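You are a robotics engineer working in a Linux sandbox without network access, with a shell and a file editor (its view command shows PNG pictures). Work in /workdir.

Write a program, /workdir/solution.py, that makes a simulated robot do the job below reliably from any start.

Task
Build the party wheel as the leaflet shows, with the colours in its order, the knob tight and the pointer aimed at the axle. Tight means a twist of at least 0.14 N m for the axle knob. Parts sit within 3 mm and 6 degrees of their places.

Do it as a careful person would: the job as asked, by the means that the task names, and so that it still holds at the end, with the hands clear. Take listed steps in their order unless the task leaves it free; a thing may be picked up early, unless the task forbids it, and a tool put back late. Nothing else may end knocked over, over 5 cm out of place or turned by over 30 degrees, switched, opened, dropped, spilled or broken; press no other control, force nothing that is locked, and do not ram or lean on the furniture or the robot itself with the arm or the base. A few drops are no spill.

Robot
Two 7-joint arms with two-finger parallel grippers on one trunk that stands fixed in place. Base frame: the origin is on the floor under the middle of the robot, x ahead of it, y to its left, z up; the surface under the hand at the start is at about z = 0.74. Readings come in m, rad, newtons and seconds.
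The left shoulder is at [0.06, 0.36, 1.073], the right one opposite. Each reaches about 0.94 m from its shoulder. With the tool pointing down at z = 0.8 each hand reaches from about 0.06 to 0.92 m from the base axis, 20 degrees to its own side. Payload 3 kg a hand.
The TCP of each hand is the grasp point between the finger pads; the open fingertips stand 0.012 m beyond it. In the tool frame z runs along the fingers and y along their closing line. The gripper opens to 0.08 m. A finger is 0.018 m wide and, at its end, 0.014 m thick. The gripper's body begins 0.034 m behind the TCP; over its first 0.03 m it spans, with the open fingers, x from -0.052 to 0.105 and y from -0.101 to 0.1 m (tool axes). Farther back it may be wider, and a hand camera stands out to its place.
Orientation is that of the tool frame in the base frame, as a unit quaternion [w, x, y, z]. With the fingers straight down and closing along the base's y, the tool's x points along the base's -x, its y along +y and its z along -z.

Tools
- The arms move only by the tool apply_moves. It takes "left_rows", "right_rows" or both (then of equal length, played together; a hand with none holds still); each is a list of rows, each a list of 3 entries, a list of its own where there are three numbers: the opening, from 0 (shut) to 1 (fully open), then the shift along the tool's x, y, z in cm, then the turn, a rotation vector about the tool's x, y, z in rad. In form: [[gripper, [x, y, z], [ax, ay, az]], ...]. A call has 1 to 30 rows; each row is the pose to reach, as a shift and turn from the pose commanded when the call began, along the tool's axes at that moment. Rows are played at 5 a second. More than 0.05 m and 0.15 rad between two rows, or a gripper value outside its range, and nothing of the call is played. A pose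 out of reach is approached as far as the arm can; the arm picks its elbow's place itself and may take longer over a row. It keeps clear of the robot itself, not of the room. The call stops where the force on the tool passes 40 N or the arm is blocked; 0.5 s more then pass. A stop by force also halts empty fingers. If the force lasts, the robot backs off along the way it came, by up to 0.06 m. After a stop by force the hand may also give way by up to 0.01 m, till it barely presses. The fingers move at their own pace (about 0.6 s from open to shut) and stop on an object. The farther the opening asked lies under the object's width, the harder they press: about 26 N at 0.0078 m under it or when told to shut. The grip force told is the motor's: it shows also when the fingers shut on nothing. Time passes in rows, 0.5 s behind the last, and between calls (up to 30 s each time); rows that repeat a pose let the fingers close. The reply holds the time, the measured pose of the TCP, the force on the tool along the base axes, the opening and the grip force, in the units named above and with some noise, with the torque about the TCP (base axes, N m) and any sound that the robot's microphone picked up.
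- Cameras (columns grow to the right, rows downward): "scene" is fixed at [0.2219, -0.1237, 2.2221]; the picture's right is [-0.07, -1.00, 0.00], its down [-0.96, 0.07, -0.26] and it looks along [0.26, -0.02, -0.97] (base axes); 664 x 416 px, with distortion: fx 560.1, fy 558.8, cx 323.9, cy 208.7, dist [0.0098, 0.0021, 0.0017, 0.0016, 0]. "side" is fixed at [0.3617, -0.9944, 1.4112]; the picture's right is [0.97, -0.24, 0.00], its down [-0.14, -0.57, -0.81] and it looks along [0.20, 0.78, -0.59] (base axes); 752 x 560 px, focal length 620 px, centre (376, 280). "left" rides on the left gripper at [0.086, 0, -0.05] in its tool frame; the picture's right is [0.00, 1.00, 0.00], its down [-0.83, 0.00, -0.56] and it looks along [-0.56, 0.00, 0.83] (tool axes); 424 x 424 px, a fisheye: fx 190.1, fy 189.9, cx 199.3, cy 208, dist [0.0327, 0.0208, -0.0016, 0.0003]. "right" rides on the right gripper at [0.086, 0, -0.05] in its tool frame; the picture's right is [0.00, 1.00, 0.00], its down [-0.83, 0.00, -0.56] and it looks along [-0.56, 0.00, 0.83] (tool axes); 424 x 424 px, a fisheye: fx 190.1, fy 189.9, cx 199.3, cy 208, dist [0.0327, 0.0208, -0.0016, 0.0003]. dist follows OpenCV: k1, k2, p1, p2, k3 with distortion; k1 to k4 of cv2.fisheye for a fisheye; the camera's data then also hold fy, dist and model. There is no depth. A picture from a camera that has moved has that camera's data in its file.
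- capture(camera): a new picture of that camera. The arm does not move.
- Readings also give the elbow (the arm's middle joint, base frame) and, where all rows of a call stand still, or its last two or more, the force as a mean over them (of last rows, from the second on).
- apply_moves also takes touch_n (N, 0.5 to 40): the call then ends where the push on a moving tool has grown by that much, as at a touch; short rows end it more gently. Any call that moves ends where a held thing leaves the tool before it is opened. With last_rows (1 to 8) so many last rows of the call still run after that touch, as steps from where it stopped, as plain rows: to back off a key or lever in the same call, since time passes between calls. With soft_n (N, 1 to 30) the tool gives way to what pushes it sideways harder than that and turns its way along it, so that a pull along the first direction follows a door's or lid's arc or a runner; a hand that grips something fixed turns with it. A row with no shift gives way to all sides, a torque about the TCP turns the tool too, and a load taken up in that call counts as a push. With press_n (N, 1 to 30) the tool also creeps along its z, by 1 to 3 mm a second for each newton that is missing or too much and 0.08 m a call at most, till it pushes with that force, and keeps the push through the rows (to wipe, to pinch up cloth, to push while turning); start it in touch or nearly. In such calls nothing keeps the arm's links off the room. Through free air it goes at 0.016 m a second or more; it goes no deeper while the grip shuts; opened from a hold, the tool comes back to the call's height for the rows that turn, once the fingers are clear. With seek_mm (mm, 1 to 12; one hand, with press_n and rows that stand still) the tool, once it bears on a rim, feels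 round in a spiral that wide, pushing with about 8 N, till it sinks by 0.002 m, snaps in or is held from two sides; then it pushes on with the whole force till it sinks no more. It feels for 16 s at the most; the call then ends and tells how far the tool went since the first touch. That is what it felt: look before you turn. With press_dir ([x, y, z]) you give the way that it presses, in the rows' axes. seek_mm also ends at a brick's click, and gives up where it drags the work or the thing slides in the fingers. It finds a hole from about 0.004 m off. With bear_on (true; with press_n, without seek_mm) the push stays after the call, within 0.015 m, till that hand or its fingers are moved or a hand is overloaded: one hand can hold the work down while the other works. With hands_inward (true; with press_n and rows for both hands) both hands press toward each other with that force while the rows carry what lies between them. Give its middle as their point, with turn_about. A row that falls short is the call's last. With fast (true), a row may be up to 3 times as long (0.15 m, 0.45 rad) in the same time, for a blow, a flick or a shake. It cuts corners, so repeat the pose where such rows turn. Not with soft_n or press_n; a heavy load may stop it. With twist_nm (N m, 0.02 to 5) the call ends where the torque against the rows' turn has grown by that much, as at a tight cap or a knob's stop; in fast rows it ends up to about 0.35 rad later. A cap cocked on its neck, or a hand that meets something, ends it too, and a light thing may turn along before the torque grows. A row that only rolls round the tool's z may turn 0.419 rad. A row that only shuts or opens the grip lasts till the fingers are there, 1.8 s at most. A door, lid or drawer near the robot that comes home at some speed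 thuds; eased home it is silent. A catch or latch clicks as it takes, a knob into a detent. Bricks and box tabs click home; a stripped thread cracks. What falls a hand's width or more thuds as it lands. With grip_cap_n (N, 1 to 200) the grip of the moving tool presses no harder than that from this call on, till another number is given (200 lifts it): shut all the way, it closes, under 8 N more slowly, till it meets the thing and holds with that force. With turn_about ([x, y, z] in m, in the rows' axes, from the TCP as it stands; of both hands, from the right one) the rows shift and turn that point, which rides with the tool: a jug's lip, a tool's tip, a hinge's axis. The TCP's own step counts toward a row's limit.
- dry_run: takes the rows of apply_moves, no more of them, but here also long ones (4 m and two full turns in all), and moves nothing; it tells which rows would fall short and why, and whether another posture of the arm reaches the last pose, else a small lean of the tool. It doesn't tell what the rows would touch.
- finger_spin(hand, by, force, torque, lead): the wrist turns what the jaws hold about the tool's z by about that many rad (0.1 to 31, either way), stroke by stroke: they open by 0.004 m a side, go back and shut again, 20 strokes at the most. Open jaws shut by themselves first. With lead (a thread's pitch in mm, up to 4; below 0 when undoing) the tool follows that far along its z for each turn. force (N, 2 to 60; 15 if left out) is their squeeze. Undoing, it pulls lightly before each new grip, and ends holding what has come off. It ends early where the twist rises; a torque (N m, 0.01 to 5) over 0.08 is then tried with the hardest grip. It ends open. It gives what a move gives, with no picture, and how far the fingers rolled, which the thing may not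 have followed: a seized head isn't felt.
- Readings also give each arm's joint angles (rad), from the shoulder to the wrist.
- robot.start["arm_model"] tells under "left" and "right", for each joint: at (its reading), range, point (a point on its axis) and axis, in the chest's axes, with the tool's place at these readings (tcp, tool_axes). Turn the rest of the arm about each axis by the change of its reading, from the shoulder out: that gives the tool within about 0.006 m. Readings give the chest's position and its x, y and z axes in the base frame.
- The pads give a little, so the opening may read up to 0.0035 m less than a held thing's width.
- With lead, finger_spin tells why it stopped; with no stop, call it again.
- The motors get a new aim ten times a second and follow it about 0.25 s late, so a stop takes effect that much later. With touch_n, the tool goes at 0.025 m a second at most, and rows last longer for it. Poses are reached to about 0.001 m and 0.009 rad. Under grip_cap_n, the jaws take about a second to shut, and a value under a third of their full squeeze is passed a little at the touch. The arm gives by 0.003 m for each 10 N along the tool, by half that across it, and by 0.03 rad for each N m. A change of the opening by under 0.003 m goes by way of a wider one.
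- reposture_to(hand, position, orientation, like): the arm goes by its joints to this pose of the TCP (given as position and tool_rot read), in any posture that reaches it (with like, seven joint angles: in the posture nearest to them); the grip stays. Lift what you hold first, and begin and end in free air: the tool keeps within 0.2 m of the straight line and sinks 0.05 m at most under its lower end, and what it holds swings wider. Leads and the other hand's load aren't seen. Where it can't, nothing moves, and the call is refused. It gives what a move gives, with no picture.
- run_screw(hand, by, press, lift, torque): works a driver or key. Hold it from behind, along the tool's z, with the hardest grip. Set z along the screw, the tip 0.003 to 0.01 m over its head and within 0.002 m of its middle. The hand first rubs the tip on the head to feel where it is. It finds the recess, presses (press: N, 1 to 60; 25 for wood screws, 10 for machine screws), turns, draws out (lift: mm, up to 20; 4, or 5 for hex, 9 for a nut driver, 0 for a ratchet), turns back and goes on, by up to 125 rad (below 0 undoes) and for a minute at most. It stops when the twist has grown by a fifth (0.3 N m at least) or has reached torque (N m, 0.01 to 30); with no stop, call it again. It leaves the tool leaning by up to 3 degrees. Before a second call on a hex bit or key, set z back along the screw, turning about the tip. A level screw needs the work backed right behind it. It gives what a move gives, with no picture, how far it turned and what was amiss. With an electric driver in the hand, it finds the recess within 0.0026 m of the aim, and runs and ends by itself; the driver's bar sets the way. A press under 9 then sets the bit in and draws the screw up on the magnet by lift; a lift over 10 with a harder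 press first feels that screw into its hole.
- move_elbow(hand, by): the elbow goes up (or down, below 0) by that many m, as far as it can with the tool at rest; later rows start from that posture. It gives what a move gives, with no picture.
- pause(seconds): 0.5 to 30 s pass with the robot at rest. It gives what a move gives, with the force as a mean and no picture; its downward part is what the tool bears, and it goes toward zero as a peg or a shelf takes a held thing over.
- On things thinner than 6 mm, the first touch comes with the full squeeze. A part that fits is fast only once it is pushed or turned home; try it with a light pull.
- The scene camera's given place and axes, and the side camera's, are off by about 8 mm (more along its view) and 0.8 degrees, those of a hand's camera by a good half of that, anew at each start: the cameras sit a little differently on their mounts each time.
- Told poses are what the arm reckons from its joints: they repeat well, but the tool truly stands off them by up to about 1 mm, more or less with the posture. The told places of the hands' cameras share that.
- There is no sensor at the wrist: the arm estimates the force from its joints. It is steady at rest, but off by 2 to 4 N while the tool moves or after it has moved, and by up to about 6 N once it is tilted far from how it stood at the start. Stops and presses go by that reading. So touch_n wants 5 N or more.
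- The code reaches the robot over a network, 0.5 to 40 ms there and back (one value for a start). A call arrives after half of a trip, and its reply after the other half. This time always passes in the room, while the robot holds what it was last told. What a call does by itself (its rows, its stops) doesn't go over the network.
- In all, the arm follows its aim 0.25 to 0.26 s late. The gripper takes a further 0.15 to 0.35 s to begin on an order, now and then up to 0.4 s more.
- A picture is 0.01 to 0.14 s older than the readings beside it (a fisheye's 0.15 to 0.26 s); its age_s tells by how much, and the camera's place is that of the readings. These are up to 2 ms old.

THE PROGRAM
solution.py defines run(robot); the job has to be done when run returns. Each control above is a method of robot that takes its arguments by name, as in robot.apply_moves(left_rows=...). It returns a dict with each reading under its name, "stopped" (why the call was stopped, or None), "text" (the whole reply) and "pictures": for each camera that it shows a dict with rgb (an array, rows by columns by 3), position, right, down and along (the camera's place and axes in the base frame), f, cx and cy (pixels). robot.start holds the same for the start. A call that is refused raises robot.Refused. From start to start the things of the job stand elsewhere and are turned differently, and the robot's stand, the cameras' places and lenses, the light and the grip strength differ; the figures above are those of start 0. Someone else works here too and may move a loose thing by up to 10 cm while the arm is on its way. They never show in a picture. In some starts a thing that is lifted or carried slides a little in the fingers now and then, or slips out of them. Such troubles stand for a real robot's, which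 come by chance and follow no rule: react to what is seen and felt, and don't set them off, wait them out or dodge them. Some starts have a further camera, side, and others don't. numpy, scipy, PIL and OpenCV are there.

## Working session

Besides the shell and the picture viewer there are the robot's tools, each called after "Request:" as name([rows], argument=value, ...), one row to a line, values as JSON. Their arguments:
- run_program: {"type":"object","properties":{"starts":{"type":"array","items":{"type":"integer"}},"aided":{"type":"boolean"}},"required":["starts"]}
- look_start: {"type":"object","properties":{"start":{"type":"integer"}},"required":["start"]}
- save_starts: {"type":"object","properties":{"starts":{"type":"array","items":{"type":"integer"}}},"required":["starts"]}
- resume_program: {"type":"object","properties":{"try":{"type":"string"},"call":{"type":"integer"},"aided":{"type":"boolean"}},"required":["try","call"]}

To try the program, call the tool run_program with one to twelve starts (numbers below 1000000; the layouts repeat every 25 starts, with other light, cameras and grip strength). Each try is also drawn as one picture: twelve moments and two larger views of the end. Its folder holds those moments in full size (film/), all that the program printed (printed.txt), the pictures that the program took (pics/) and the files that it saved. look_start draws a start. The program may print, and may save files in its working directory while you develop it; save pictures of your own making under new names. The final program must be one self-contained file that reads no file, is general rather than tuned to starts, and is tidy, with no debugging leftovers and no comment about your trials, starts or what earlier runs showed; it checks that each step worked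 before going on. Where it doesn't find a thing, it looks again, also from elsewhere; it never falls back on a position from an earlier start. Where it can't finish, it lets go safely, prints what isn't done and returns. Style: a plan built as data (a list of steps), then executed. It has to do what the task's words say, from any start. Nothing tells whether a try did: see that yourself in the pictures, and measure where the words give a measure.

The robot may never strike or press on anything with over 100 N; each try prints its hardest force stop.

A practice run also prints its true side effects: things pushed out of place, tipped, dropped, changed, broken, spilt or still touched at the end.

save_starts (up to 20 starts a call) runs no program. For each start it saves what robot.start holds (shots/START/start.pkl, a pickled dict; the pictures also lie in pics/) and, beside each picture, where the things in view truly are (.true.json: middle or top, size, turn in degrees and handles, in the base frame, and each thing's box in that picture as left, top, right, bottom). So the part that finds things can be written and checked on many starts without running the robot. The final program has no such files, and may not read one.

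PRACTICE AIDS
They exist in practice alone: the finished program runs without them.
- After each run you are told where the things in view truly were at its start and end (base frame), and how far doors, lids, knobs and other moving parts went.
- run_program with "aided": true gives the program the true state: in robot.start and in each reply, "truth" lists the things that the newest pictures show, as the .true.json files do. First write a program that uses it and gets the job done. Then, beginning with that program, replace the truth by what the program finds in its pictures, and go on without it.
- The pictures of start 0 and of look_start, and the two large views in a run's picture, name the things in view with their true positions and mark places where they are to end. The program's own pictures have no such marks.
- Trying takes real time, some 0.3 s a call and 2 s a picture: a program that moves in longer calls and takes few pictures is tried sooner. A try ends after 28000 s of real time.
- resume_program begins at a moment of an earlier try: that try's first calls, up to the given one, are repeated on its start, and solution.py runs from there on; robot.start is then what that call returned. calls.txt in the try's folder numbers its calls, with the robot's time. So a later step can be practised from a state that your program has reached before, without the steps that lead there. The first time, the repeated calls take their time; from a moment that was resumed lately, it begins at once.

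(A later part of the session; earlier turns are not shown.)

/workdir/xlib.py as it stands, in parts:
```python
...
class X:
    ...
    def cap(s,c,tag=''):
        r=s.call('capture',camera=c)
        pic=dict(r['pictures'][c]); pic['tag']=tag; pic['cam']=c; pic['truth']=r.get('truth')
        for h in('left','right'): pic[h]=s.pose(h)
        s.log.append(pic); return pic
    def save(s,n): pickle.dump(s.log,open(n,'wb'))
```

Request:
run_program(starts=[10], aided=true)

```text
start 10: the program ran to its end; ended at 152 s after 141 calls; force stops 0; side effects: none; picture: runs/005_start10/film.png
truly, at the start (base frame, m): wheel plinth middle [0.484, -0.144, 0.78], turned 165.0 degrees; bearing ring middle [0.661, -0.105, 0.745], turned -73.0 degrees; wheel disc middle [0.567, 0.254, 0.758], turned -44.0 degrees; red wedge middle [0.496, -0.453, 0.751], turned -91.0 degrees; wheel peg middle [0.83, 0.212, 0.756], turned -113.0 degrees; yellow wedge middle [0.607, -0.304, 0.751], turned -11.0 degrees; wheel peg middle [0.837, 0.417, 0.756], turned 97.0 degrees; blue wedge middle [0.624, -0.403, 0.751], turned -16.0 degrees; wheel peg middle [0.799, -0.073, 0.756], turned -59.0 degrees; orange wedge middle [0.501, -0.301, 0.751], turned 9.0 degrees; wheel peg middle [0.734, -0.001, 0.756], turned -93.0 degrees; green wedge middle [0.734, -0.371, 0.751], turned -2.0 degrees; wheel peg middle [0.914, 0.206, 0.756], turned -27.0 degrees; purple wedge middle [0.832, -0.519, 0.751], turned -135.0 degrees; wheel peg middle [0.62, 0.087, 0.756], turned -17.0 degrees; hub washer middle [0.543, 0.049, 0.744], turned 48.0 degrees
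truly, at the end (base frame, m): wheel plinth middle [0.484, -0.144, 0.78], turned 165.0 degrees; bearing ring middle [0.661, -0.105, 0.745], turned -73.0 degrees; wheel disc middle [0.567, 0.254, 0.758], turned -44.0 degrees; red wedge middle [0.496, -0.453, 0.751], turned -91.0 degrees; wheel peg middle [0.83, 0.212, 0.756], turned -113.0 degrees; yellow wedge middle [0.607, -0.304, 0.751], turned -11.0 degrees; wheel peg middle [0.837, 0.417, 0.756], turned 97.0 degrees; blue wedge middle [0.624, -0.403, 0.751], turned -16.0 degrees; wheel peg middle [0.799, -0.073, 0.756], turned -59.0 degrees; orange wedge middle [0.501, -0.301, 0.751], turned 9.0 degrees; wheel peg middle [0.734, -0.001, 0.756], turned -93.0 degrees; green wedge middle [0.734, -0.371, 0.751], turned -2.0 degrees; wheel peg middle [0.914, 0.206, 0.756], turned -27.0 degrees; purple wedge middle [0.832, -0.519, 0.751], turned -135.0 degrees; wheel peg middle [0.62, 0.087, 0.756], turned -17.0 degrees; hub washer middle [0.543, 0.049, 0.744], turned 48.0 degrees
t [0.5964 0.0038 0.8   ] -> [0.596, 0.0032, 0.7991] F [0.5, 0.3, -2.6] w 0.08 stop None t 123.4 real 0.5 []
go left [0.5234 0.053  0.8   ] -> [0.5245, 0.0539, 0.8006] F [0.8, -0.3, -0.1] w 0.08 stop None t 124.7 real 0.9 []
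go left [0.5234 0.053  0.79  ] -> [0.5228, 0.0528, 0.7891] F [0.5, -1.1, 1.0] w 0.08 stop None t 125.7 real 1.1 []
go left [0.5228 0.0528 0.8   ] -> [0.5227, 0.0531, 0.8] F [2.1, -1.0, 0.3] w 0.08 stop None t 126.4 real 0.5 []
go left [0.59  0.087 0.8  ] -> [0.5899, 0.0856, 0.8004] F [1.9, -1.9, -1.6] w 0.08 stop None t 127.4 real 0.6 []
go left [0.59  0.087 0.79 ] -> [0.5905, 0.0875, 0.7893] F [0.4, -1.2, 1.3] w 0.08 stop None t 128.3 real 0.7 []
go left [0.5905 0.0875 0.8   ] -> [0.5902, 0.0874, 0.7998] F [-0.3, 0.7, -1.3] w 0.08 stop None t 129.1 real 0.5 []
go left [0.62  0.087 0.8  ] -> [0.6197, 0.0872, 0.8005] F [2.1, 0.0, -1.8] w 0.08 stop None t 131.2 real 1.5 []
go left [0.62  0.087 0.795] -> [0.6207, 0.0869, 0.7948] F [2.2, 1.5, -0.4] w 0.08 stop None t 132.2 real 0.6 []
go left [0.6207 0.0869 0.8   ] -> [0.6204, 0.0865, 0.7999] F [0.5, 2.5, 0.9] w 0.08 stop None t 132.9 real 0.6 []
go left [0.618 0.017 0.8  ] -> [0.6181, 0.0172, 0.8008] F [0.4, 1.3, -0.5] w 0.08 stop None t 134.7 real 1.2 []
go left [0.6181 0.0172 0.87  ] -> [0.6179, 0.0182, 0.8698] F [0.7, 0.7, -0.2] w 0.08 stop None t 135.8 real 0.7 []
go left [ 0.6538 -0.0864  0.87  ] -> [0.6538, -0.087, 0.8701] F [-0.3, -0.1, -0.8] w 0.08 stop None t 136.9 real 0.8 []
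go left [ 0.6538 -0.0864  0.81  ] -> [0.6543, -0.0863, 0.8099] F [-0.5, 0.2, 0.9] w 0.08 stop None t 138.1 real 0.7 []
go left [ 0.6543 -0.0863  0.87  ] -> [0.6542, -0.0859, 0.8699] F [2.0, 0.2, -2.1] w 0.08 stop None t 139.0 real 0.7 []
go left [ 0.6402 -0.1505  0.87  ] -> [0.6406, -0.151, 0.8697] F [1.0, 0.6, 0.8] w 0.08 stop None t 140.8 real 1.1 []
go left [ 0.6402 -0.1505  0.82  ] -> [0.6395, -0.1508, 0.8204] F [0.5, -0.8, -0.7] w 0.08 stop None t 141.9 real 1.4 []
go left [ 0.6395 -0.1508  0.9   ] -> [0.6399, -0.1504, 0.8999] F [2.5, 0.3, -0.5] w 0.08 stop None t 142.9 real 0.6 []
go left [0.4  0.45 0.9 ] -> [0.3989, 0.4496, 0.9003] F [1.1, -2.0, -1.5] w 0.08 stop None t 146.4 real 2.2 []
go left [0.4  0.45 0.8 ] -> [0.3998, 0.45, 0.8002] F [0.7, 1.3, 0.9] w 0.04 stop None t 148.5 real 1.3 []
go left [0.4  0.45 0.8 ] -> [0.3997, 0.45, 0.8002] F [0.4, 0.6, 1.6] w 0.0159 stop None t 150.3 real 1.1 []
go left [0.4  0.45 0.8 ] -> [0.4007, 0.4502, 0.8] F [-0.5, 1.7, 0.5] w 0.0 stop None t 152.1 real 1.0 []
```

```bash
cd /workdir; sed -i "s/for h in('left','right'): pic\[h\]=s.pose(h)/for h in('left','right'): pic['pose_'+h]=s.pose(h); pic['width_'+h]=s.last[h+'_width']/" xlib.py
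cat >> cam.py <<'E'
def load(run):
    L=pickle.load(open(glob.glob(f'/workdir/runs/{run:03d}_*/log.pkl')[0],'rb'))
    for p in L:
        if 'left' in p:
            p['pose_left']=p.pop('left'); p['pose_right']=p.pop('right'); p['right']=np.cross(p['down'],p['along'])
    return L
E
python3 -c "
from cam import *
np.set_printoptions(suppress=True,linewidth=200)
L=load(5)
for i,p in enumerate(L):
    t,R=p['pose_'+p['cam']]
    print(i,p['tag'],p['cam'],np.round(t,3),np.round(R.T@(p['position']-t)*1000,2),np.round(R.T@p['along'],4),np.round(R.T@p['right'],4))
from PIL import Image
def sheet(idx,name):
    W=Image.new('RGB',(480*4,480*((len(idx)+3)//4)))
    for i,k in enumerate(idx):
        a=np.ascontiguousarray(L[k]['rgb']); im=np.array(Image.fromarray(a).crop((80,70,320,310)).resize((480,480),Image.LANCZOS)); cv2.putText(im,str(k),(5,20),0,0.7,(255,255,0),2)
        W.paste(Image.fromarray(im),((i%4)*480,(i//4)*480))
    W.save(name)
sheet([1,6,7,8,9,10,11,12,13,14,15,16,17,18,21,22],'v/a.png')
"
```

```text
0 plinth right [ 0.514 -0.144  0.88 ] [ 86.5  -0.1 -51.5] [-0.5618 -0.0006  0.8273] [0.0008 1.     0.0013]
1 plinth right [ 0.495 -0.117  0.88 ] [ 86.31   0.42 -51.6 ] [-0.5614  0.0005  0.8275] [0.0018 0.9999 0.0006]
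2 plinth right [ 0.484 -0.144  0.87 ] [ 86.16   0.32 -51.92] [-0.5619 -0.0005  0.8273] [0.0009 1.0001 0.0012]
3 plinth right [ 0.541 -0.126  1.   ] [ 86.61  -0.   -51.54] [-0.5626  0.0004  0.8268] [0.0019 1.     0.0008]
4 plinth right [ 0.495 -0.172  0.88 ] [ 86.05  -0.21 -51.5 ] [-0.5615  0.0002  0.8274] [ 0.0001  1.     -0.0002]
5 plinth right [ 0.484 -0.144  0.87 ] [ 86.01   0.3  -51.44] [-0.5642 -0.0005  0.8256] [0.0002 1.     0.0007]
6 socket right [ 0.387 -0.138  0.84 ] [ 86.33   0.15 -51.16] [-0.5647  0.0004  0.8253] [ 0.0004  1.0001 -0.0002]
7 socket right [ 0.446 -0.118  0.841] [ 85.9   -0.24 -51.24] [-0.5615  0.0001  0.8276] [0.002  1.0001 0.0013]
8 socket right [ 0.384 -0.128  0.839] [ 86.17   0.19 -51.51] [-0.5618  0.0008  0.8273] [ 0.0009  1.0001 -0.0004]
9 wedge right [ 0.496 -0.452  0.784] [ 86.23  -0.11 -51.43] [-0.5613  0.0018  0.8276] [ 0.0012  1.     -0.0014]
10 wedge right [ 0.57  -0.452  0.785] [ 86.3    0.05 -51.6 ] [-0.5626 -0.0009  0.8267] [0.0009 1.     0.0017]
11 wedge right [ 0.496 -0.453  0.784] [ 86.41  -0.01 -51.4 ] [-0.5624  0.0005  0.8269] [0.0019 1.     0.0006]
12 wedge right [ 0.463 -0.477  0.785] [ 86.05  -0.06 -51.55] [-0.562   0.0009  0.8272] [ 0.0004  1.0001 -0.0008]
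13 post right [ 0.644 -0.212  0.84 ] [ 86.33  -0.13 -51.35] [-0.564   0.0003  0.8257] [0.0017 0.9999 0.0009]
14 post right [ 0.698 -0.257  0.84 ] [ 86.17   0.16 -51.44] [-0.5624 -0.0016  0.8269] [0.0002 1.     0.0021]
15 post right [ 0.615 -0.212  0.836] [ 86.    -0.27 -51.23] [-0.5626  0.0003  0.8267] [0.0016 0.9999 0.0008]
16 post right [ 0.645 -0.212  0.84 ] [ 86.25   0.11 -51.24] [-0.5625 -0.0002  0.8267] [0.0003 1.     0.0004]
17 pointer right [ 0.78  -0.152  0.8  ] [ 86.11   0.42 -51.31] [-0.5622 -0.0007  0.8269] [-0.0001  1.      0.0007]
18 pointer right [ 0.775 -0.223  0.799] [ 86.27   0.14 -51.85] [-0.5607  0.0003  0.828 ] [0.001  1.     0.0003]
19 pointer right [ 0.775 -0.222  0.799] [ 86.2   -0.15 -51.5 ] [-0.5626 -0.0001  0.8267] [-0.  1.  0.]
20 pointer right [ 0.779 -0.293  0.801] [ 86.13  -0.03 -51.32] [-0.5638  0.0004  0.826 ] [0.0014 1.0001 0.0005]
21 knob right [ 0.7  -0.09  0.79] [ 86.4    0.11 -51.06] [-0.5632 -0.0012  0.8263] [0.0005 1.     0.0017]
22 knob right [ 0.721 -0.09   0.8  ] [ 86.5    0.34 -51.3 ] [-0.5626  0.0004  0.8268] [ 0.0004  1.0001 -0.0002]
23 knob right [ 0.724 -0.02   0.8  ] [ 86.29   0.02 -51.47] [-0.5607  0.0006  0.828 ] [ 0.0008  1.     -0.0002]
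24 fing right [ 0.35  -0.6    0.801] [ 86.41  -0.13 -51.35] [-0.5627 -0.0006  0.8267] [0.0004 1.     0.001 ]
25 fing right [ 0.349 -0.6    0.8  ] [ 86.21  -0.09 -51.46] [-0.5628 -0.0004  0.8266] [0.0016 1.     0.0016]
26 fing right [ 0.35  -0.601  0.8  ] [ 86.29  -0.03 -51.52] [-0.5619 -0.0011  0.8272] [0.0002 1.     0.0015]
27 disc left [0.617 0.254 0.83 ] [ 85.41   0.63 -51.06] [-0.5627 -0.0002  0.8267] [0.0022 1.     0.0018]
28 disc left [0.568 0.253 0.81 ] [ 85.31  -0.2  -51.33] [-0.5619 -0.0004  0.8272] [0.0008 1.0001 0.0011]
29 disc left [0.52  0.307 0.82 ] [ 86.33  -0.65 -50.99] [-0.5619  0.0007  0.8272] [-0.0005  1.     -0.0012]
30 disc left [0.624 0.271 0.95 ] [ 85.38   0.05 -51.27] [-0.5613  0.0006  0.8277] [0.0013 1.0001 0.0001]
31 disc left [0.567 0.255 0.81 ] [ 86.24   0.77 -51.02] [-0.564   0.0001  0.8259] [0.0013 1.0001 0.0008]
32 disc left [0.521 0.201 0.81 ] [ 87.15   0.17 -51.2 ] [-0.5631  0.0018  0.8264] [ 0.0008  0.9999 -0.0017]
33 washer left [0.543 0.048 0.786] [ 86.89   0.56 -51.33] [-0.5641  0.0007  0.8257] [ 0.0011  0.9999 -0.0002]
34 washer left [0.596 0.004 0.785] [ 86.32   0.62 -50.94] [-0.5638  0.0014  0.8258] [ 0.0015  1.     -0.0006]
35 washer left [0.523 0.053 0.789] [ 85.76   0.56 -51.54] [-0.5612  0.0001  0.8276] [0.0012 1.     0.0007]
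36 peg left [0.59  0.088 0.789] [ 86.     0.45 -51.37] [-0.5627 -0.0004  0.8267] [0.0015 1.0001 0.0015]
37 peg left [0.621 0.087 0.795] [ 86.19   0.57 -51.22] [-0.563  -0.0007  0.8264] [0.0006 0.9999 0.0013]
38 peg left [0.618 0.017 0.801] [ 86.99   0.54 -50.76] [-0.5645  0.001   0.8254] [ 0.0015  1.     -0.0002]
39 ring left [ 0.654 -0.086  0.81 ] [ 86.36   1.06 -51.15] [-0.5625  0.0003  0.8267] [ 0.0005  1.     -0.    ]
40 ring left [ 0.64  -0.151  0.82 ] [ 86.85   0.27 -51.28] [-0.5627  0.0021  0.8266] [ 0.0014  1.     -0.0015]
41 fing left [0.4  0.45 0.8 ] [ 85.41   0.41 -50.92] [-0.5623 -0.0006  0.8269] [0.002 1.    0.002]
42 fing left [0.4  0.45 0.8 ] [ 85.5    0.41 -50.9 ] [-0.5626 -0.0007  0.8267] [0.0014 1.     0.0018]
43 fing left [0.401 0.45  0.8  ] [ 85.6   0.5 -51.1] [-0.5627  0.0005  0.8266] [0.0015 0.9999 0.0004]
```

View /workdir/v/a.png

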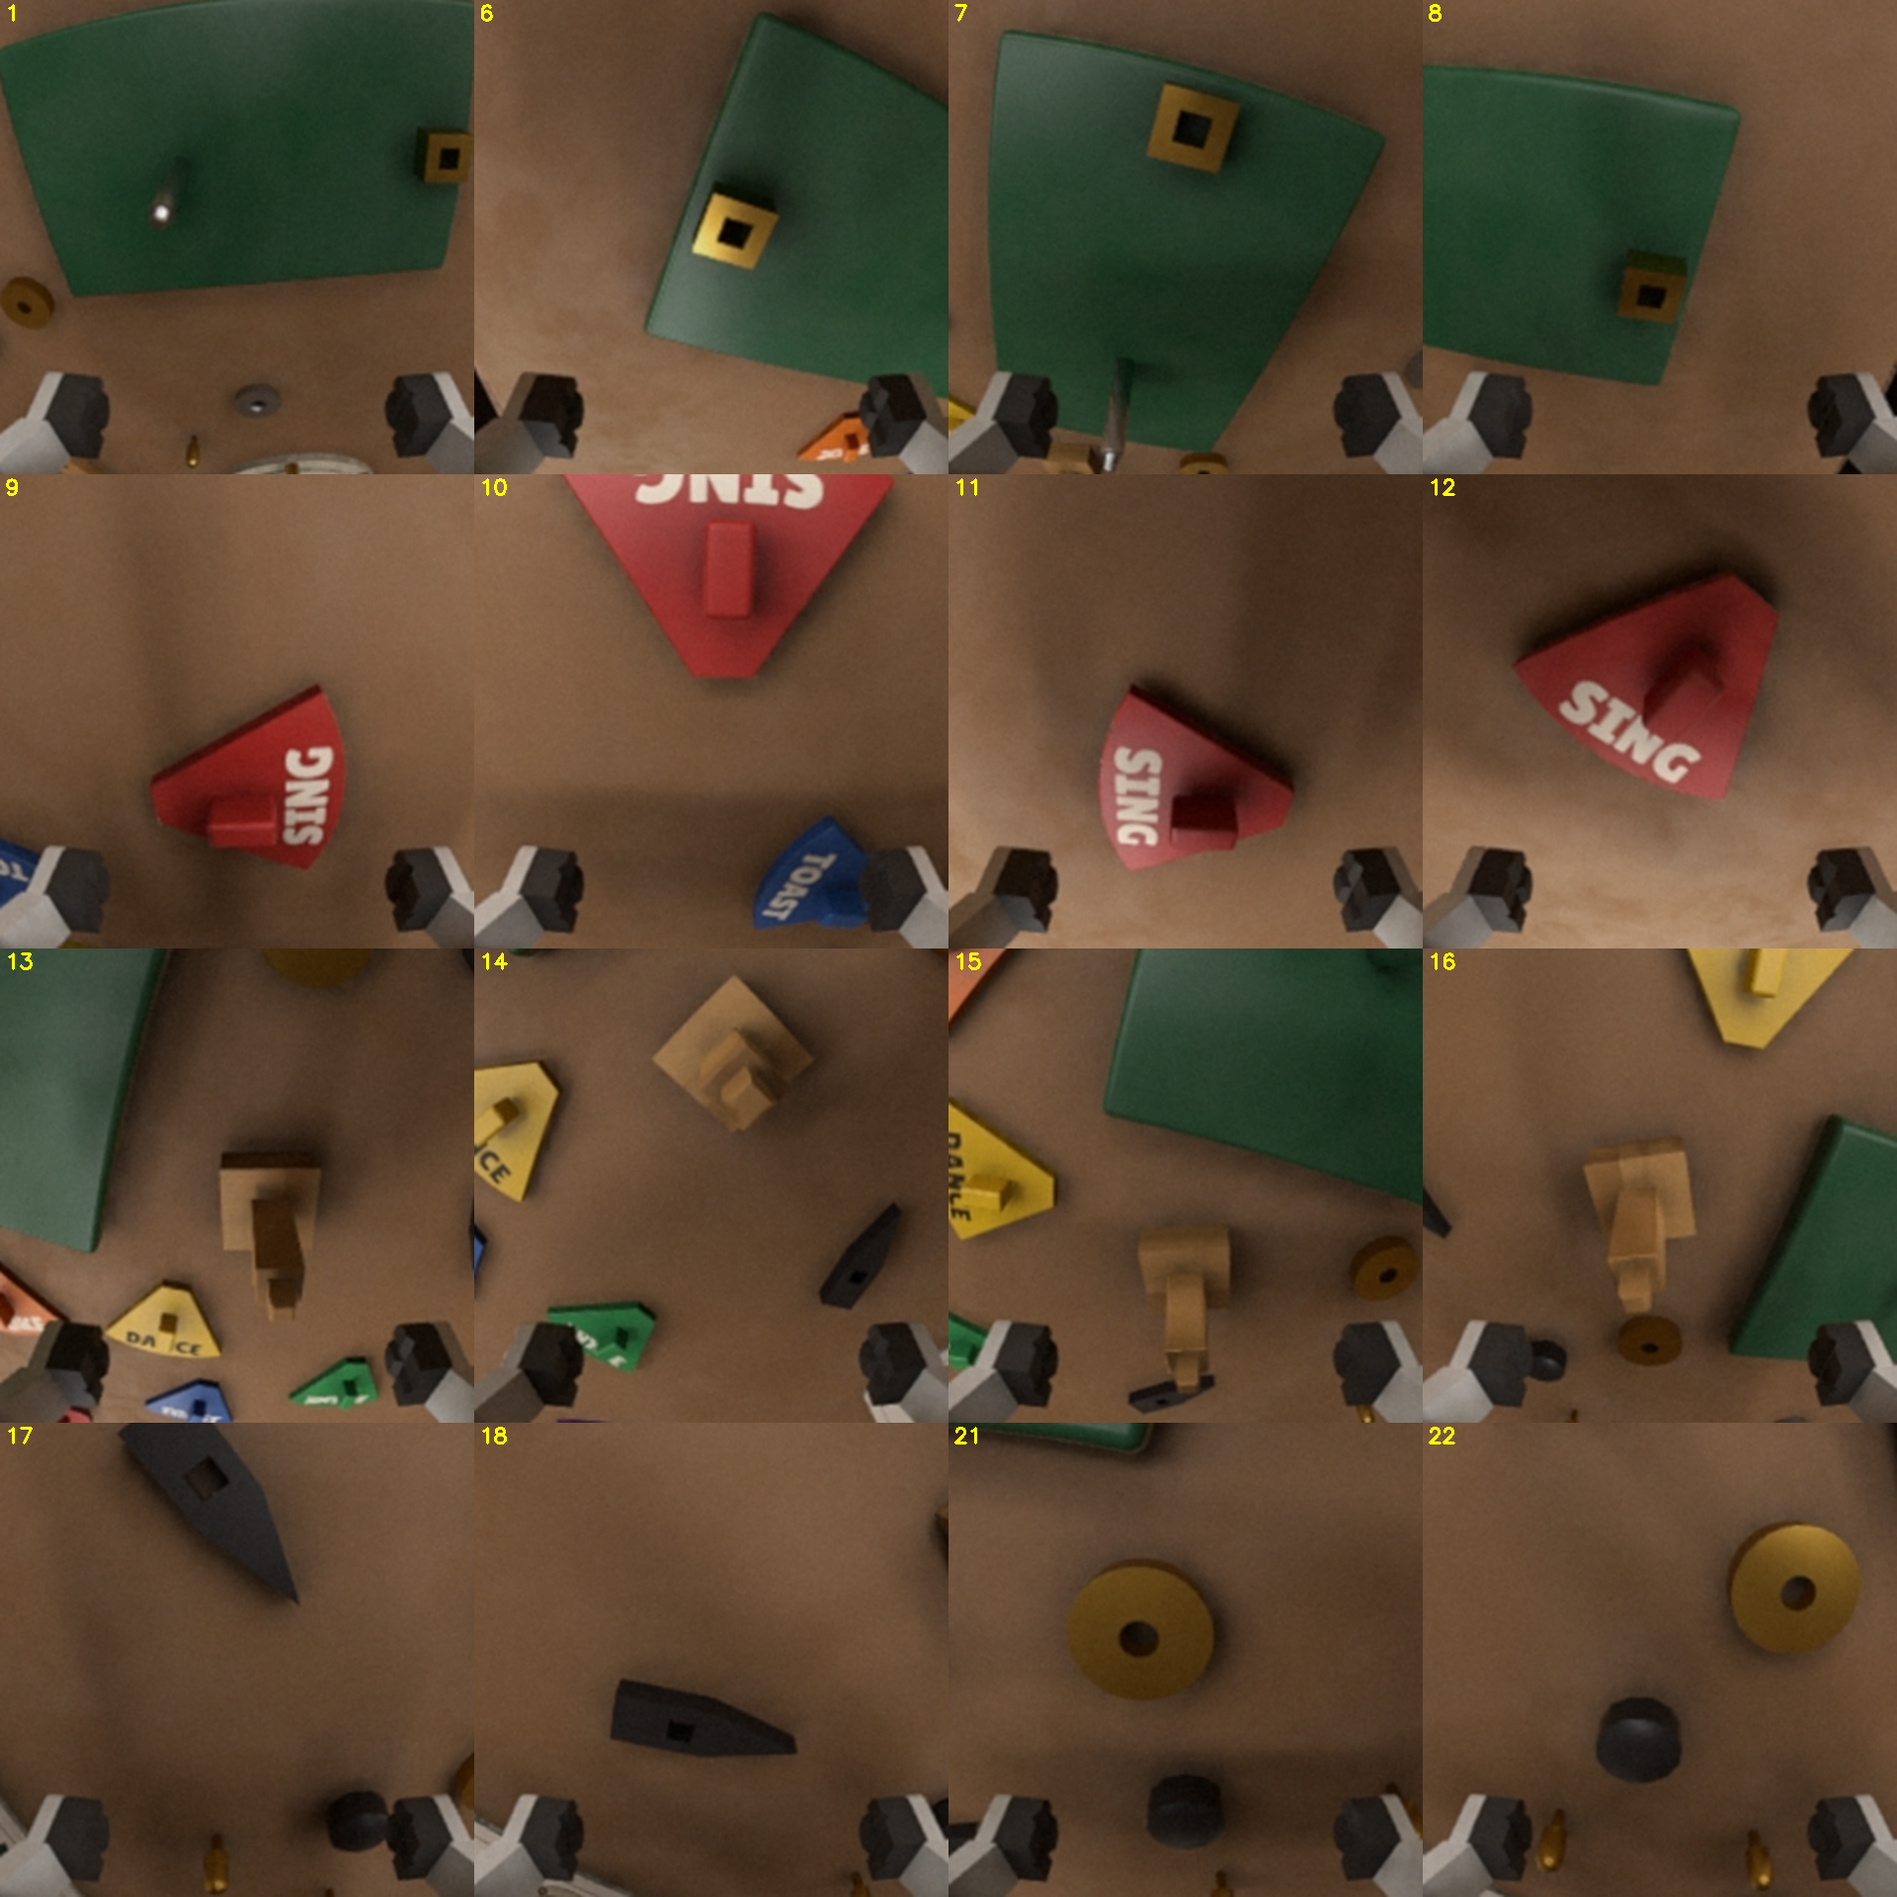

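```bash
cd /workdir; mkdir -p src; cat > src/a_geom.py <<'E'
import itertools
from dataclasses import dataclass, field

import cv2
import numpy as np
from scipy import ndimage
from scipy.optimize import linear_sum_assignment
from scipy.spatial import ConvexHull
from scipy.spatial.transform import Rotation

MM = 0.001
UP = np.array([0.0, 0.0, 1.0])


# ---------------------------------------------------------------- poses

def pose(position=(0, 0, 0), turn=(0, 0, 0)):
    """A 4 x 4 pose from a position and a rotation vector."""
    T = np.eye(4)
    T[:3, :3] = cv2.Rodrigues(np.asarray(turn, float))[0]
    T[:3, 3] = position
    return T


def shift(x=0.0, y=0.0, z=0.0):
    return pose((x, y, z))


def spin(angle):
    return pose(turn=(0, 0, angle))


def pitch(angle):
    return pose(turn=(0, angle, 0))


def inv(T):
    return np.linalg.inv(T)


def moved(T, points):
    return np.asarray(points) @ T[:3, :3].T + T[:3, 3]


def turn_of(T):
    return Rotation.from_matrix(T[:3, :3]).as_rotvec()


def yaw_of(T):
    return float(np.arctan2(T[1, 0], T[0, 0]))


def tilt_of(T):
    return float(np.arccos(np.clip(T[2, 2], -1, 1)))


def wrap(angle, period=2 * np.pi):
    return (angle + period / 2) % period - period / 2


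def unit(v):
    return v / (np.linalg.norm(v, axis=-1, keepdims=True) + 1e-12)


def apart(A, B):
    """The distance between two poses as seen from above."""
    return float(np.linalg.norm(A[:2, 3] - B[:2, 3]))


# ---------------------------------------------------------------- shapes

def along_edges(starts, ends, spacing):
    """Evenly spaced points on segments, with the index of each point's segment."""
    counts = np.maximum(1, np.round(np.linalg.norm(ends - starts, axis=1) / spacing)).astype(int)
    index = np.repeat(np.arange(len(counts)), counts)
    share = np.concatenate([(np.arange(n) + 0.5) / n for n in counts])
    return starts[index] + share[:, None] * (ends - starts)[index], index


class Solid:
    """A convex body, given by its corners in mm."""

    def __init__(self, corners, weight=1.0, creases=0.5):
        corners = np.asarray(corners, float) * MM
        hull = ConvexHull(corners)
        self.corners = corners[hull.vertices]
        self.planes = hull.equations[np.unique(hull.equations.round(5), axis=0, return_index=True)[1]]
        self.weight, self.creases = weight, creases
        self.middle = self.corners.mean(0)
        self.radius = np.linalg.norm(self.corners - self.middle, axis=1).max()
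        face, k = np.nonzero(hull.neighbors > np.arange(len(hull.neighbors))[:, None])
        one, other = hull.equations[face, :3], hull.equations[hull.neighbors[face, k], :3]
        bent = (one * other).sum(1) < 1 - 1e-6
        self.edges = (corners[hull.simplices[face, (k + 1) % 3]][bent],
                      corners[hull.simplices[face, (k + 2) % 3]][bent], one[bent], other[bent])

    def hides(self, points, eye):
        """Which of the points lie behind this body, seen from the eye."""
        rays = eye - points
        near = np.linalg.norm(np.cross(self.middle - points, unit(rays)), axis=1) < self.radius
        height = points[near] @ self.planes[:, :3].T + self.planes[:, 3] + 0.15 * MM
        rate = rays[near] @ self.planes[:, :3].T + 1e-12
        enter = np.where(rate < 0, -height / rate, 0).max(1, initial=0)
        leave = np.where(rate > 0, -height / rate, 1).min(1, initial=1)
        near[near] = enter < leave
        return near

    def distance(self, points):
        """A lower bound of the points' distance from the body, negative inside it."""
        return (points @ self.planes[:, :3].T + self.planes[:, 3]).max(-1)


def circle(radius, sides=32, at=(0, 0)):
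    angles = np.arange(sides) * 2 * np.pi / sides
    return np.c_[np.cos(angles), np.sin(angles)] * radius + at


def oblong(length, width, at=(0, 0)):
    return np.array([(1, 1), (-1, 1), (-1, -1), (1, -1)]) * (length / 2, width / 2) + at


def level(outline, z):
    return np.c_[outline, np.full(len(outline), z)]


def prism(outline, low, high, **kind):
    return Solid(np.r_[level(outline, low), level(outline, high)], **kind)


def lathe(profile, at=(0, 0), sides=32, **kind):
    return Solid(np.concatenate([level(circle(r, sides, at), z) for r, z in profile]), **kind)


class Model:
    """Convex bodies, and closed lines (such as the rims of holes) on their upper faces."""

    def __init__(self, solids, lines=(), spacing=1.0):
        self.solids = solids
        self.corners = np.concatenate([s.corners for s in solids])
        groups = [(*s.edges, s.weight, s.creases) for s in solids]
        for line in lines:
            up = np.tile(UP, (len(line), 1))
            groups.append((line * MM, np.roll(line, 1, 0) * MM, up, up, 1.0, None))
        columns = []
        for starts, ends, one, other, weight, creases in groups:
            points, i = along_edges(starts, ends, spacing * MM)
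            sharp = np.ones(len(i)) if creases is None else ((one * other).sum(1)[i] < 0.75) * creases
            columns.append((points, unit(ends - starts)[i], one[i], other[i],
                            np.full(len(i), weight), sharp * weight))
        (self.points, self.tangents, self.one, self.other,
         self.rim_weight, self.crease_weight) = map(np.concatenate, zip(*columns))

    def hides(self, points, eye):
        return np.any([s.hides(points, eye) for s in self.solids], axis=0)

    def distance(self, points):
        return np.min([s.distance(points) for s in self.solids], axis=0)

    def outline(self, eye, most):
        """Points on the edges that show from the eye, their tangents and their weights."""
        rays = eye - self.points
        one, other = (self.one * rays).sum(1) > 0, (self.other * rays).sum(1) > 0
        weight = np.where(one != other, self.rim_weight, (one & other) * self.crease_weight)
        i = np.flatnonzero(weight)
        i = i[np.random.default_rng(0).permutation(len(i))[:2 * most]]
        i = i[~self.hides(self.points[i], eye)][:most]
        return self.points[i], self.tangents[i], weight[i]
E
cat > src/b_view.py <<'E'


# ---------------------------------------------------------------- pictures

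TINTS = np.array([[0.33, 0.34, 0.33], [1.0, -1.0, 0.0], [0.0, 0.8, -0.8]], np.float32)


def sample(image, pixels):
    """The image's values at an array of (column, row) places."""
    flat = np.asarray(pixels, np.float32).reshape(-1, 2)
    padded = np.resize(flat, (max(1, -(-len(flat) // 1024)), 1024, 2))
    values = cv2.remap(image, padded, None, cv2.INTER_LINEAR, borderMode=cv2.BORDER_REPLICATE)
    return values.reshape(-1, *image.shape[2:])[:len(flat)].reshape(pixels.shape[:-1] + image.shape[2:])


class View:
    """A hand camera's picture. `tool` is the hand's pose, `mount` the camera's pose on the hand."""

    def __init__(self, picture, width, mount):
        told = np.eye(4)
        told[:3] = np.array([picture[k] for k in ("right", "down", "along", "position")]).T
        told[:3, :3] = Rotation.from_matrix(told[:3, :3]).as_matrix()
        self.tool, self.mount, self.width = told @ inv(NOMINAL_MOUNT), mount, width
        self.focus = np.array([picture["f"], picture.get("fy", picture["f"])])
        self.centre = np.array([picture["cx"], picture["cy"]])
        self.bend = np.r_[np.asarray(picture.get("dist", np.zeros(4)))[3::-1], 1.0]
        self.rgb = np.asarray(picture["rgb"], np.float32)
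        tints = cv2.GaussianBlur(self.rgb @ TINTS.T, (0, 0), 0.6)
        self.slopes = [cv2.Sobel(tints, -1, dx, 1 - dx, scale=1 / 8) for dx in (1, 0)]
        across, down = self.slopes
        self.tensor = np.dstack([(across * across).sum(2), (across * down).sum(2), (down * down).sum(2)])
        self.grain = float(np.sqrt(np.median((self.tensor[..., 0] + self.tensor[..., 2])[40:260, 80:320])))

    @property
    def camera(self):
        return self.tool @ self.mount

    def lens(self, points):
        """The pixels of points that are given in the camera's frame."""
        aside = np.hypot(points[..., 0], points[..., 1]) + 1e-12
        angle = np.minimum(np.arctan2(aside, points[..., 2]), 1.5)
        return self.centre + self.focus * points[..., :2] * (angle * np.polyval(self.bend, angle ** 2) / aside)[..., None]

    def pixels(self, points):
        return self.lens(moved(inv(self.camera), points))

    def covers(self, points):
        """Which points of the camera's frame are in the lens's field, clear of the hand's body."""
        rays = unit(points)
        return (rays[..., 2] > 0.55) & (rays[..., 1] < 0.74 * rays[..., 2])

    def fingers(self):
        """The two fingers with their poses in the base frame."""
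        return [(FINGER, self.tool @ T) for T in finger_poses(self.width)]


class Sight:
    """The edges of a model as they should show in a view; `T` leads from the model to the camera."""

    def __init__(self, view, model, T, screens=(), most=250):
        self.view = view
        eye = inv(T)[:3, 3]
        points, tangents, weight = model.outline(eye, most)
        seen = view.covers(moved(T, points))
        for screen, S in screens:
            into = inv(S) @ T
            seen &= ~screen.hides(moved(into, points), moved(into, eye))
        self.share = seen.mean() if len(seen) else 0.0
        self.points, self.tangents, self.weight = points[seen], tangents[seen], weight[seen]

    def lines(self, T):
        """The pixels of the edge points and the edges' normals there."""
        at = self.view.lens(moved(T, self.points))
        way = unit(self.view.lens(moved(T, self.points + 0.1 * MM * self.tangents)) - at)
        return at, way[:, ::-1] * (1, -1)

    def support(self, at, normals):
        """How well edges at these pixels agree with the picture: 0 for not at all, 1 at best."""
        xx, xy, yy = np.moveaxis(sample(self.view.tensor, at), -1, 0)
        across = np.maximum(0, xx * normals[:, 0] ** 2 + 2 * xy * normals[:, 0] * normals[:, 1] + yy * normals[:, 1] ** 2)
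        lengthwise = np.maximum(0, xx + yy - across)
        agreement = (np.sqrt(across) - np.sqrt(lengthwise)) / (np.sqrt(xx + yy) + 2 * self.view.grain + 1)
        return agreement @ self.weight / (self.weight.sum() + 1e-9)

    def match(self, T, reach):
        """For each edge point, the nearby edge of the picture: its pixel, normal and weight."""
        at, normals = self.lines(T)
        steps = np.arange(-reach - 0.5, reach + 0.51, 0.5)
        slope = 0
        for aside in (-0.8, 0, 0.8):
            places = (at + aside * normals[:, ::-1] * (1, -1))[:, None] + steps[:, None] * normals[:, None]
            slope = slope + sum(sample(s, places) * normals[:, None, k, None] for k, s in enumerate(self.view.slopes))
        power = np.linalg.norm(slope, axis=2) / 3
        before, peak, after = power[:, :-2], power[:, 1:-1], power[:, 2:]
        merit = peak * ((peak >= before) & (peak > after)) * np.exp(-(steps[1:-1] / reach) ** 2)
        best = np.arange(len(at)), merit.argmax(1)
        rows, k = best
        low, high = power[rows, np.maximum(k - 1, 0)], power[rows, np.minimum(k + 3, len(steps) - 1)]
        centre = (before[best] - after[best] + 2 * (low - high)) / 10
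        curve = (2 * (low + high) - before[best] - after[best] - 2 * peak[best]) / 7
        offset = steps[k + 1] + 0.5 * np.clip(centre / np.minimum(curve, -1e-3), -1, 1)
        strength = merit[best] ** 2 / (merit[best] ** 2 + (3 * self.view.grain + 1) ** 2)
        return at + offset[:, None] * normals, normals, self.weight * strength


def adjust(scene, spread, reaches=(4, 2.5, 1.5, 1.5)):
    """Fit numbers x (zero give or take `spread`) so that the models' edges meet the pictures' edges.

    scene(x) lists (view, model, pose in the camera, screens). Returns x and each entry's support.
    """
    spread = np.asarray(spread, float)
    x = np.zeros(len(spread))
    for reach in reaches:
        entries = scene(x)
        sights = [Sight(*entry) for entry in entries]
        matches = [s.match(entry[2], reach) for s, entry in zip(sights, entries)]
        weight = np.concatenate([m[2] for m in matches])

        def misses(y):
            return np.concatenate([((s.view.lens(moved(entry[2], s.points)) - at) * normals).sum(1)
                                   for s, entry, (at, normals, _) in zip(sights, scene(y), matches)])

        miss = misses(x)
        J = np.array([(misses(x + d) - miss) / 1e-3 for d in np.diag(spread) * 1e-3]).T
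        step = np.zeros(len(x))
        for _ in range(6):
            W = J.T * weight / (1 + ((miss + J @ step) / (0.25 * reach)) ** 2)
            step = -np.linalg.solve(W @ J + np.eye(len(x)), W @ miss + x / spread)
        x = x + step * spread
    return x, [s.support(*s.lines(entry[2])) for s, entry in zip(sights, scene(x))]
E
cat > dev.py <<'E'
import numpy as np, cv2, pickle, glob
from PIL import Image
np.set_printoptions(suppress=True,linewidth=200,precision=3)
for f in sorted(glob.glob('/workdir/src/[a-w]_*.py')): exec(compile(open(f).read(),f,'exec'))
from cam import load, start, truth
def draw(view,items,box=None,k=4,pad=18):
    """items: (model, T_cam, screens)"""
    P=[Sight(view,m,T,sc,most=400).lines(T)[0] for m,T,sc in items]
    A=np.concatenate(P)
    if box is None:
        if not len(A): A=np.array([[200,200.]])
        c=(A.min(0)+A.max(0))/2; r=(A.max(0)-A.min(0)).max()/2+pad
        box=(c[0]-r,c[1]-r,2*r)
    S=k if k>20 else int(box[2]*k); s=S/box[2]
    M=np.array([[s,0,-box[0]*s],[0,s,-box[1]*s]])
    im=cv2.warpAffine(np.clip(view.rgb*1.25,0,255).astype(np.uint8),M,(S,S),flags=cv2.INTER_CUBIC)
    for p in A:
        q=(p-box[:2])*s; cv2.circle(im,(int(round(q[0]*8)),int(round(q[1]*8))),6,(0,255,255),-1,cv2.LINE_AA,3)
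    return im
def sheet(ims,name,cols=4,labels=None):
    h=max(i.shape[0] for i in ims); w=max(i.shape[1] for i in ims)
    W=np.zeros((h*((len(ims)+cols-1)//cols),w*cols,3),np.uint8)
    for i,im in enumerate(ims):
        im=np.ascontiguousarray(im)
        if labels: cv2.putText(im,str(labels[i]),(4,16),0,0.5,(255,255,0),1,cv2.LINE_AA)
        W[(i//cols)*h:(i//cols)*h+im.shape[0],(i%cols)*w:(i%cols)*w+im.shape[1]]=im
    Image.fromarray(W).save(name)
def topview(view,T,half,res):
    g=np.arange(-half,half,res); X,Y=np.meshgrid(g,-g)
    P=moved(T,np.dstack([X,Y,0*X])*MM)
    uv=view.pixels(P).astype(np.float32)
    return np.clip(cv2.remap(view.rgb,uv,None,cv2.INTER_CUBIC)*1.25,0,255).astype(np.uint8)
def grid(im,half,res,step=10):
    im=im.copy(); o=im.copy()
    for v in np.arange(-(half//step)*step,half,step):
        p=int(round((v+half)/res)); c=(255,255,255) if v else (255,0,0)
        cv2.line(o,(p,0),(p,len(im)),c,1); cv2.line(o,(0,p),(len(im),p),c,1)
    return cv2.addWeighted(im,0.75,o,0.25,0)
E
cat > src/a_hand.py <<'E'


NOMINAL_MOUNT = shift(0.086, 0, -0.0513) @ pitch(-0.5974) @ spin(np.pi / 2)
E
python3 -c "
from dev import *
print(NOMINAL_MOUNT)
L=load(5)
V=[View(p,p['width_'+p['cam']] if 'width_left' in p else 0.08,NOMINAL_MOUNT) for p in L]
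T=pose((0.484,-0.144,0.756),(0,0,np.radians(165)))
ims=[grid(topview(V[i],T,130,0.5),130,0.5) for i in (0,2,3,5)]
T=pose((0.567,0.254,0.75),(0,0,np.radians(-44)))
ims+=[grid(topview(V[i],T,130,0.5),130,0.5) for i in (27,30)]
sheet(ims,'v/a.png',3)
"
```

```text
[[ 0.    -0.827 -0.562  0.086]
 [ 1.     0.     0.     0.   ]
 [ 0.    -0.562  0.827 -0.051]
 [ 0.     0.     0.     1.   ]]
```

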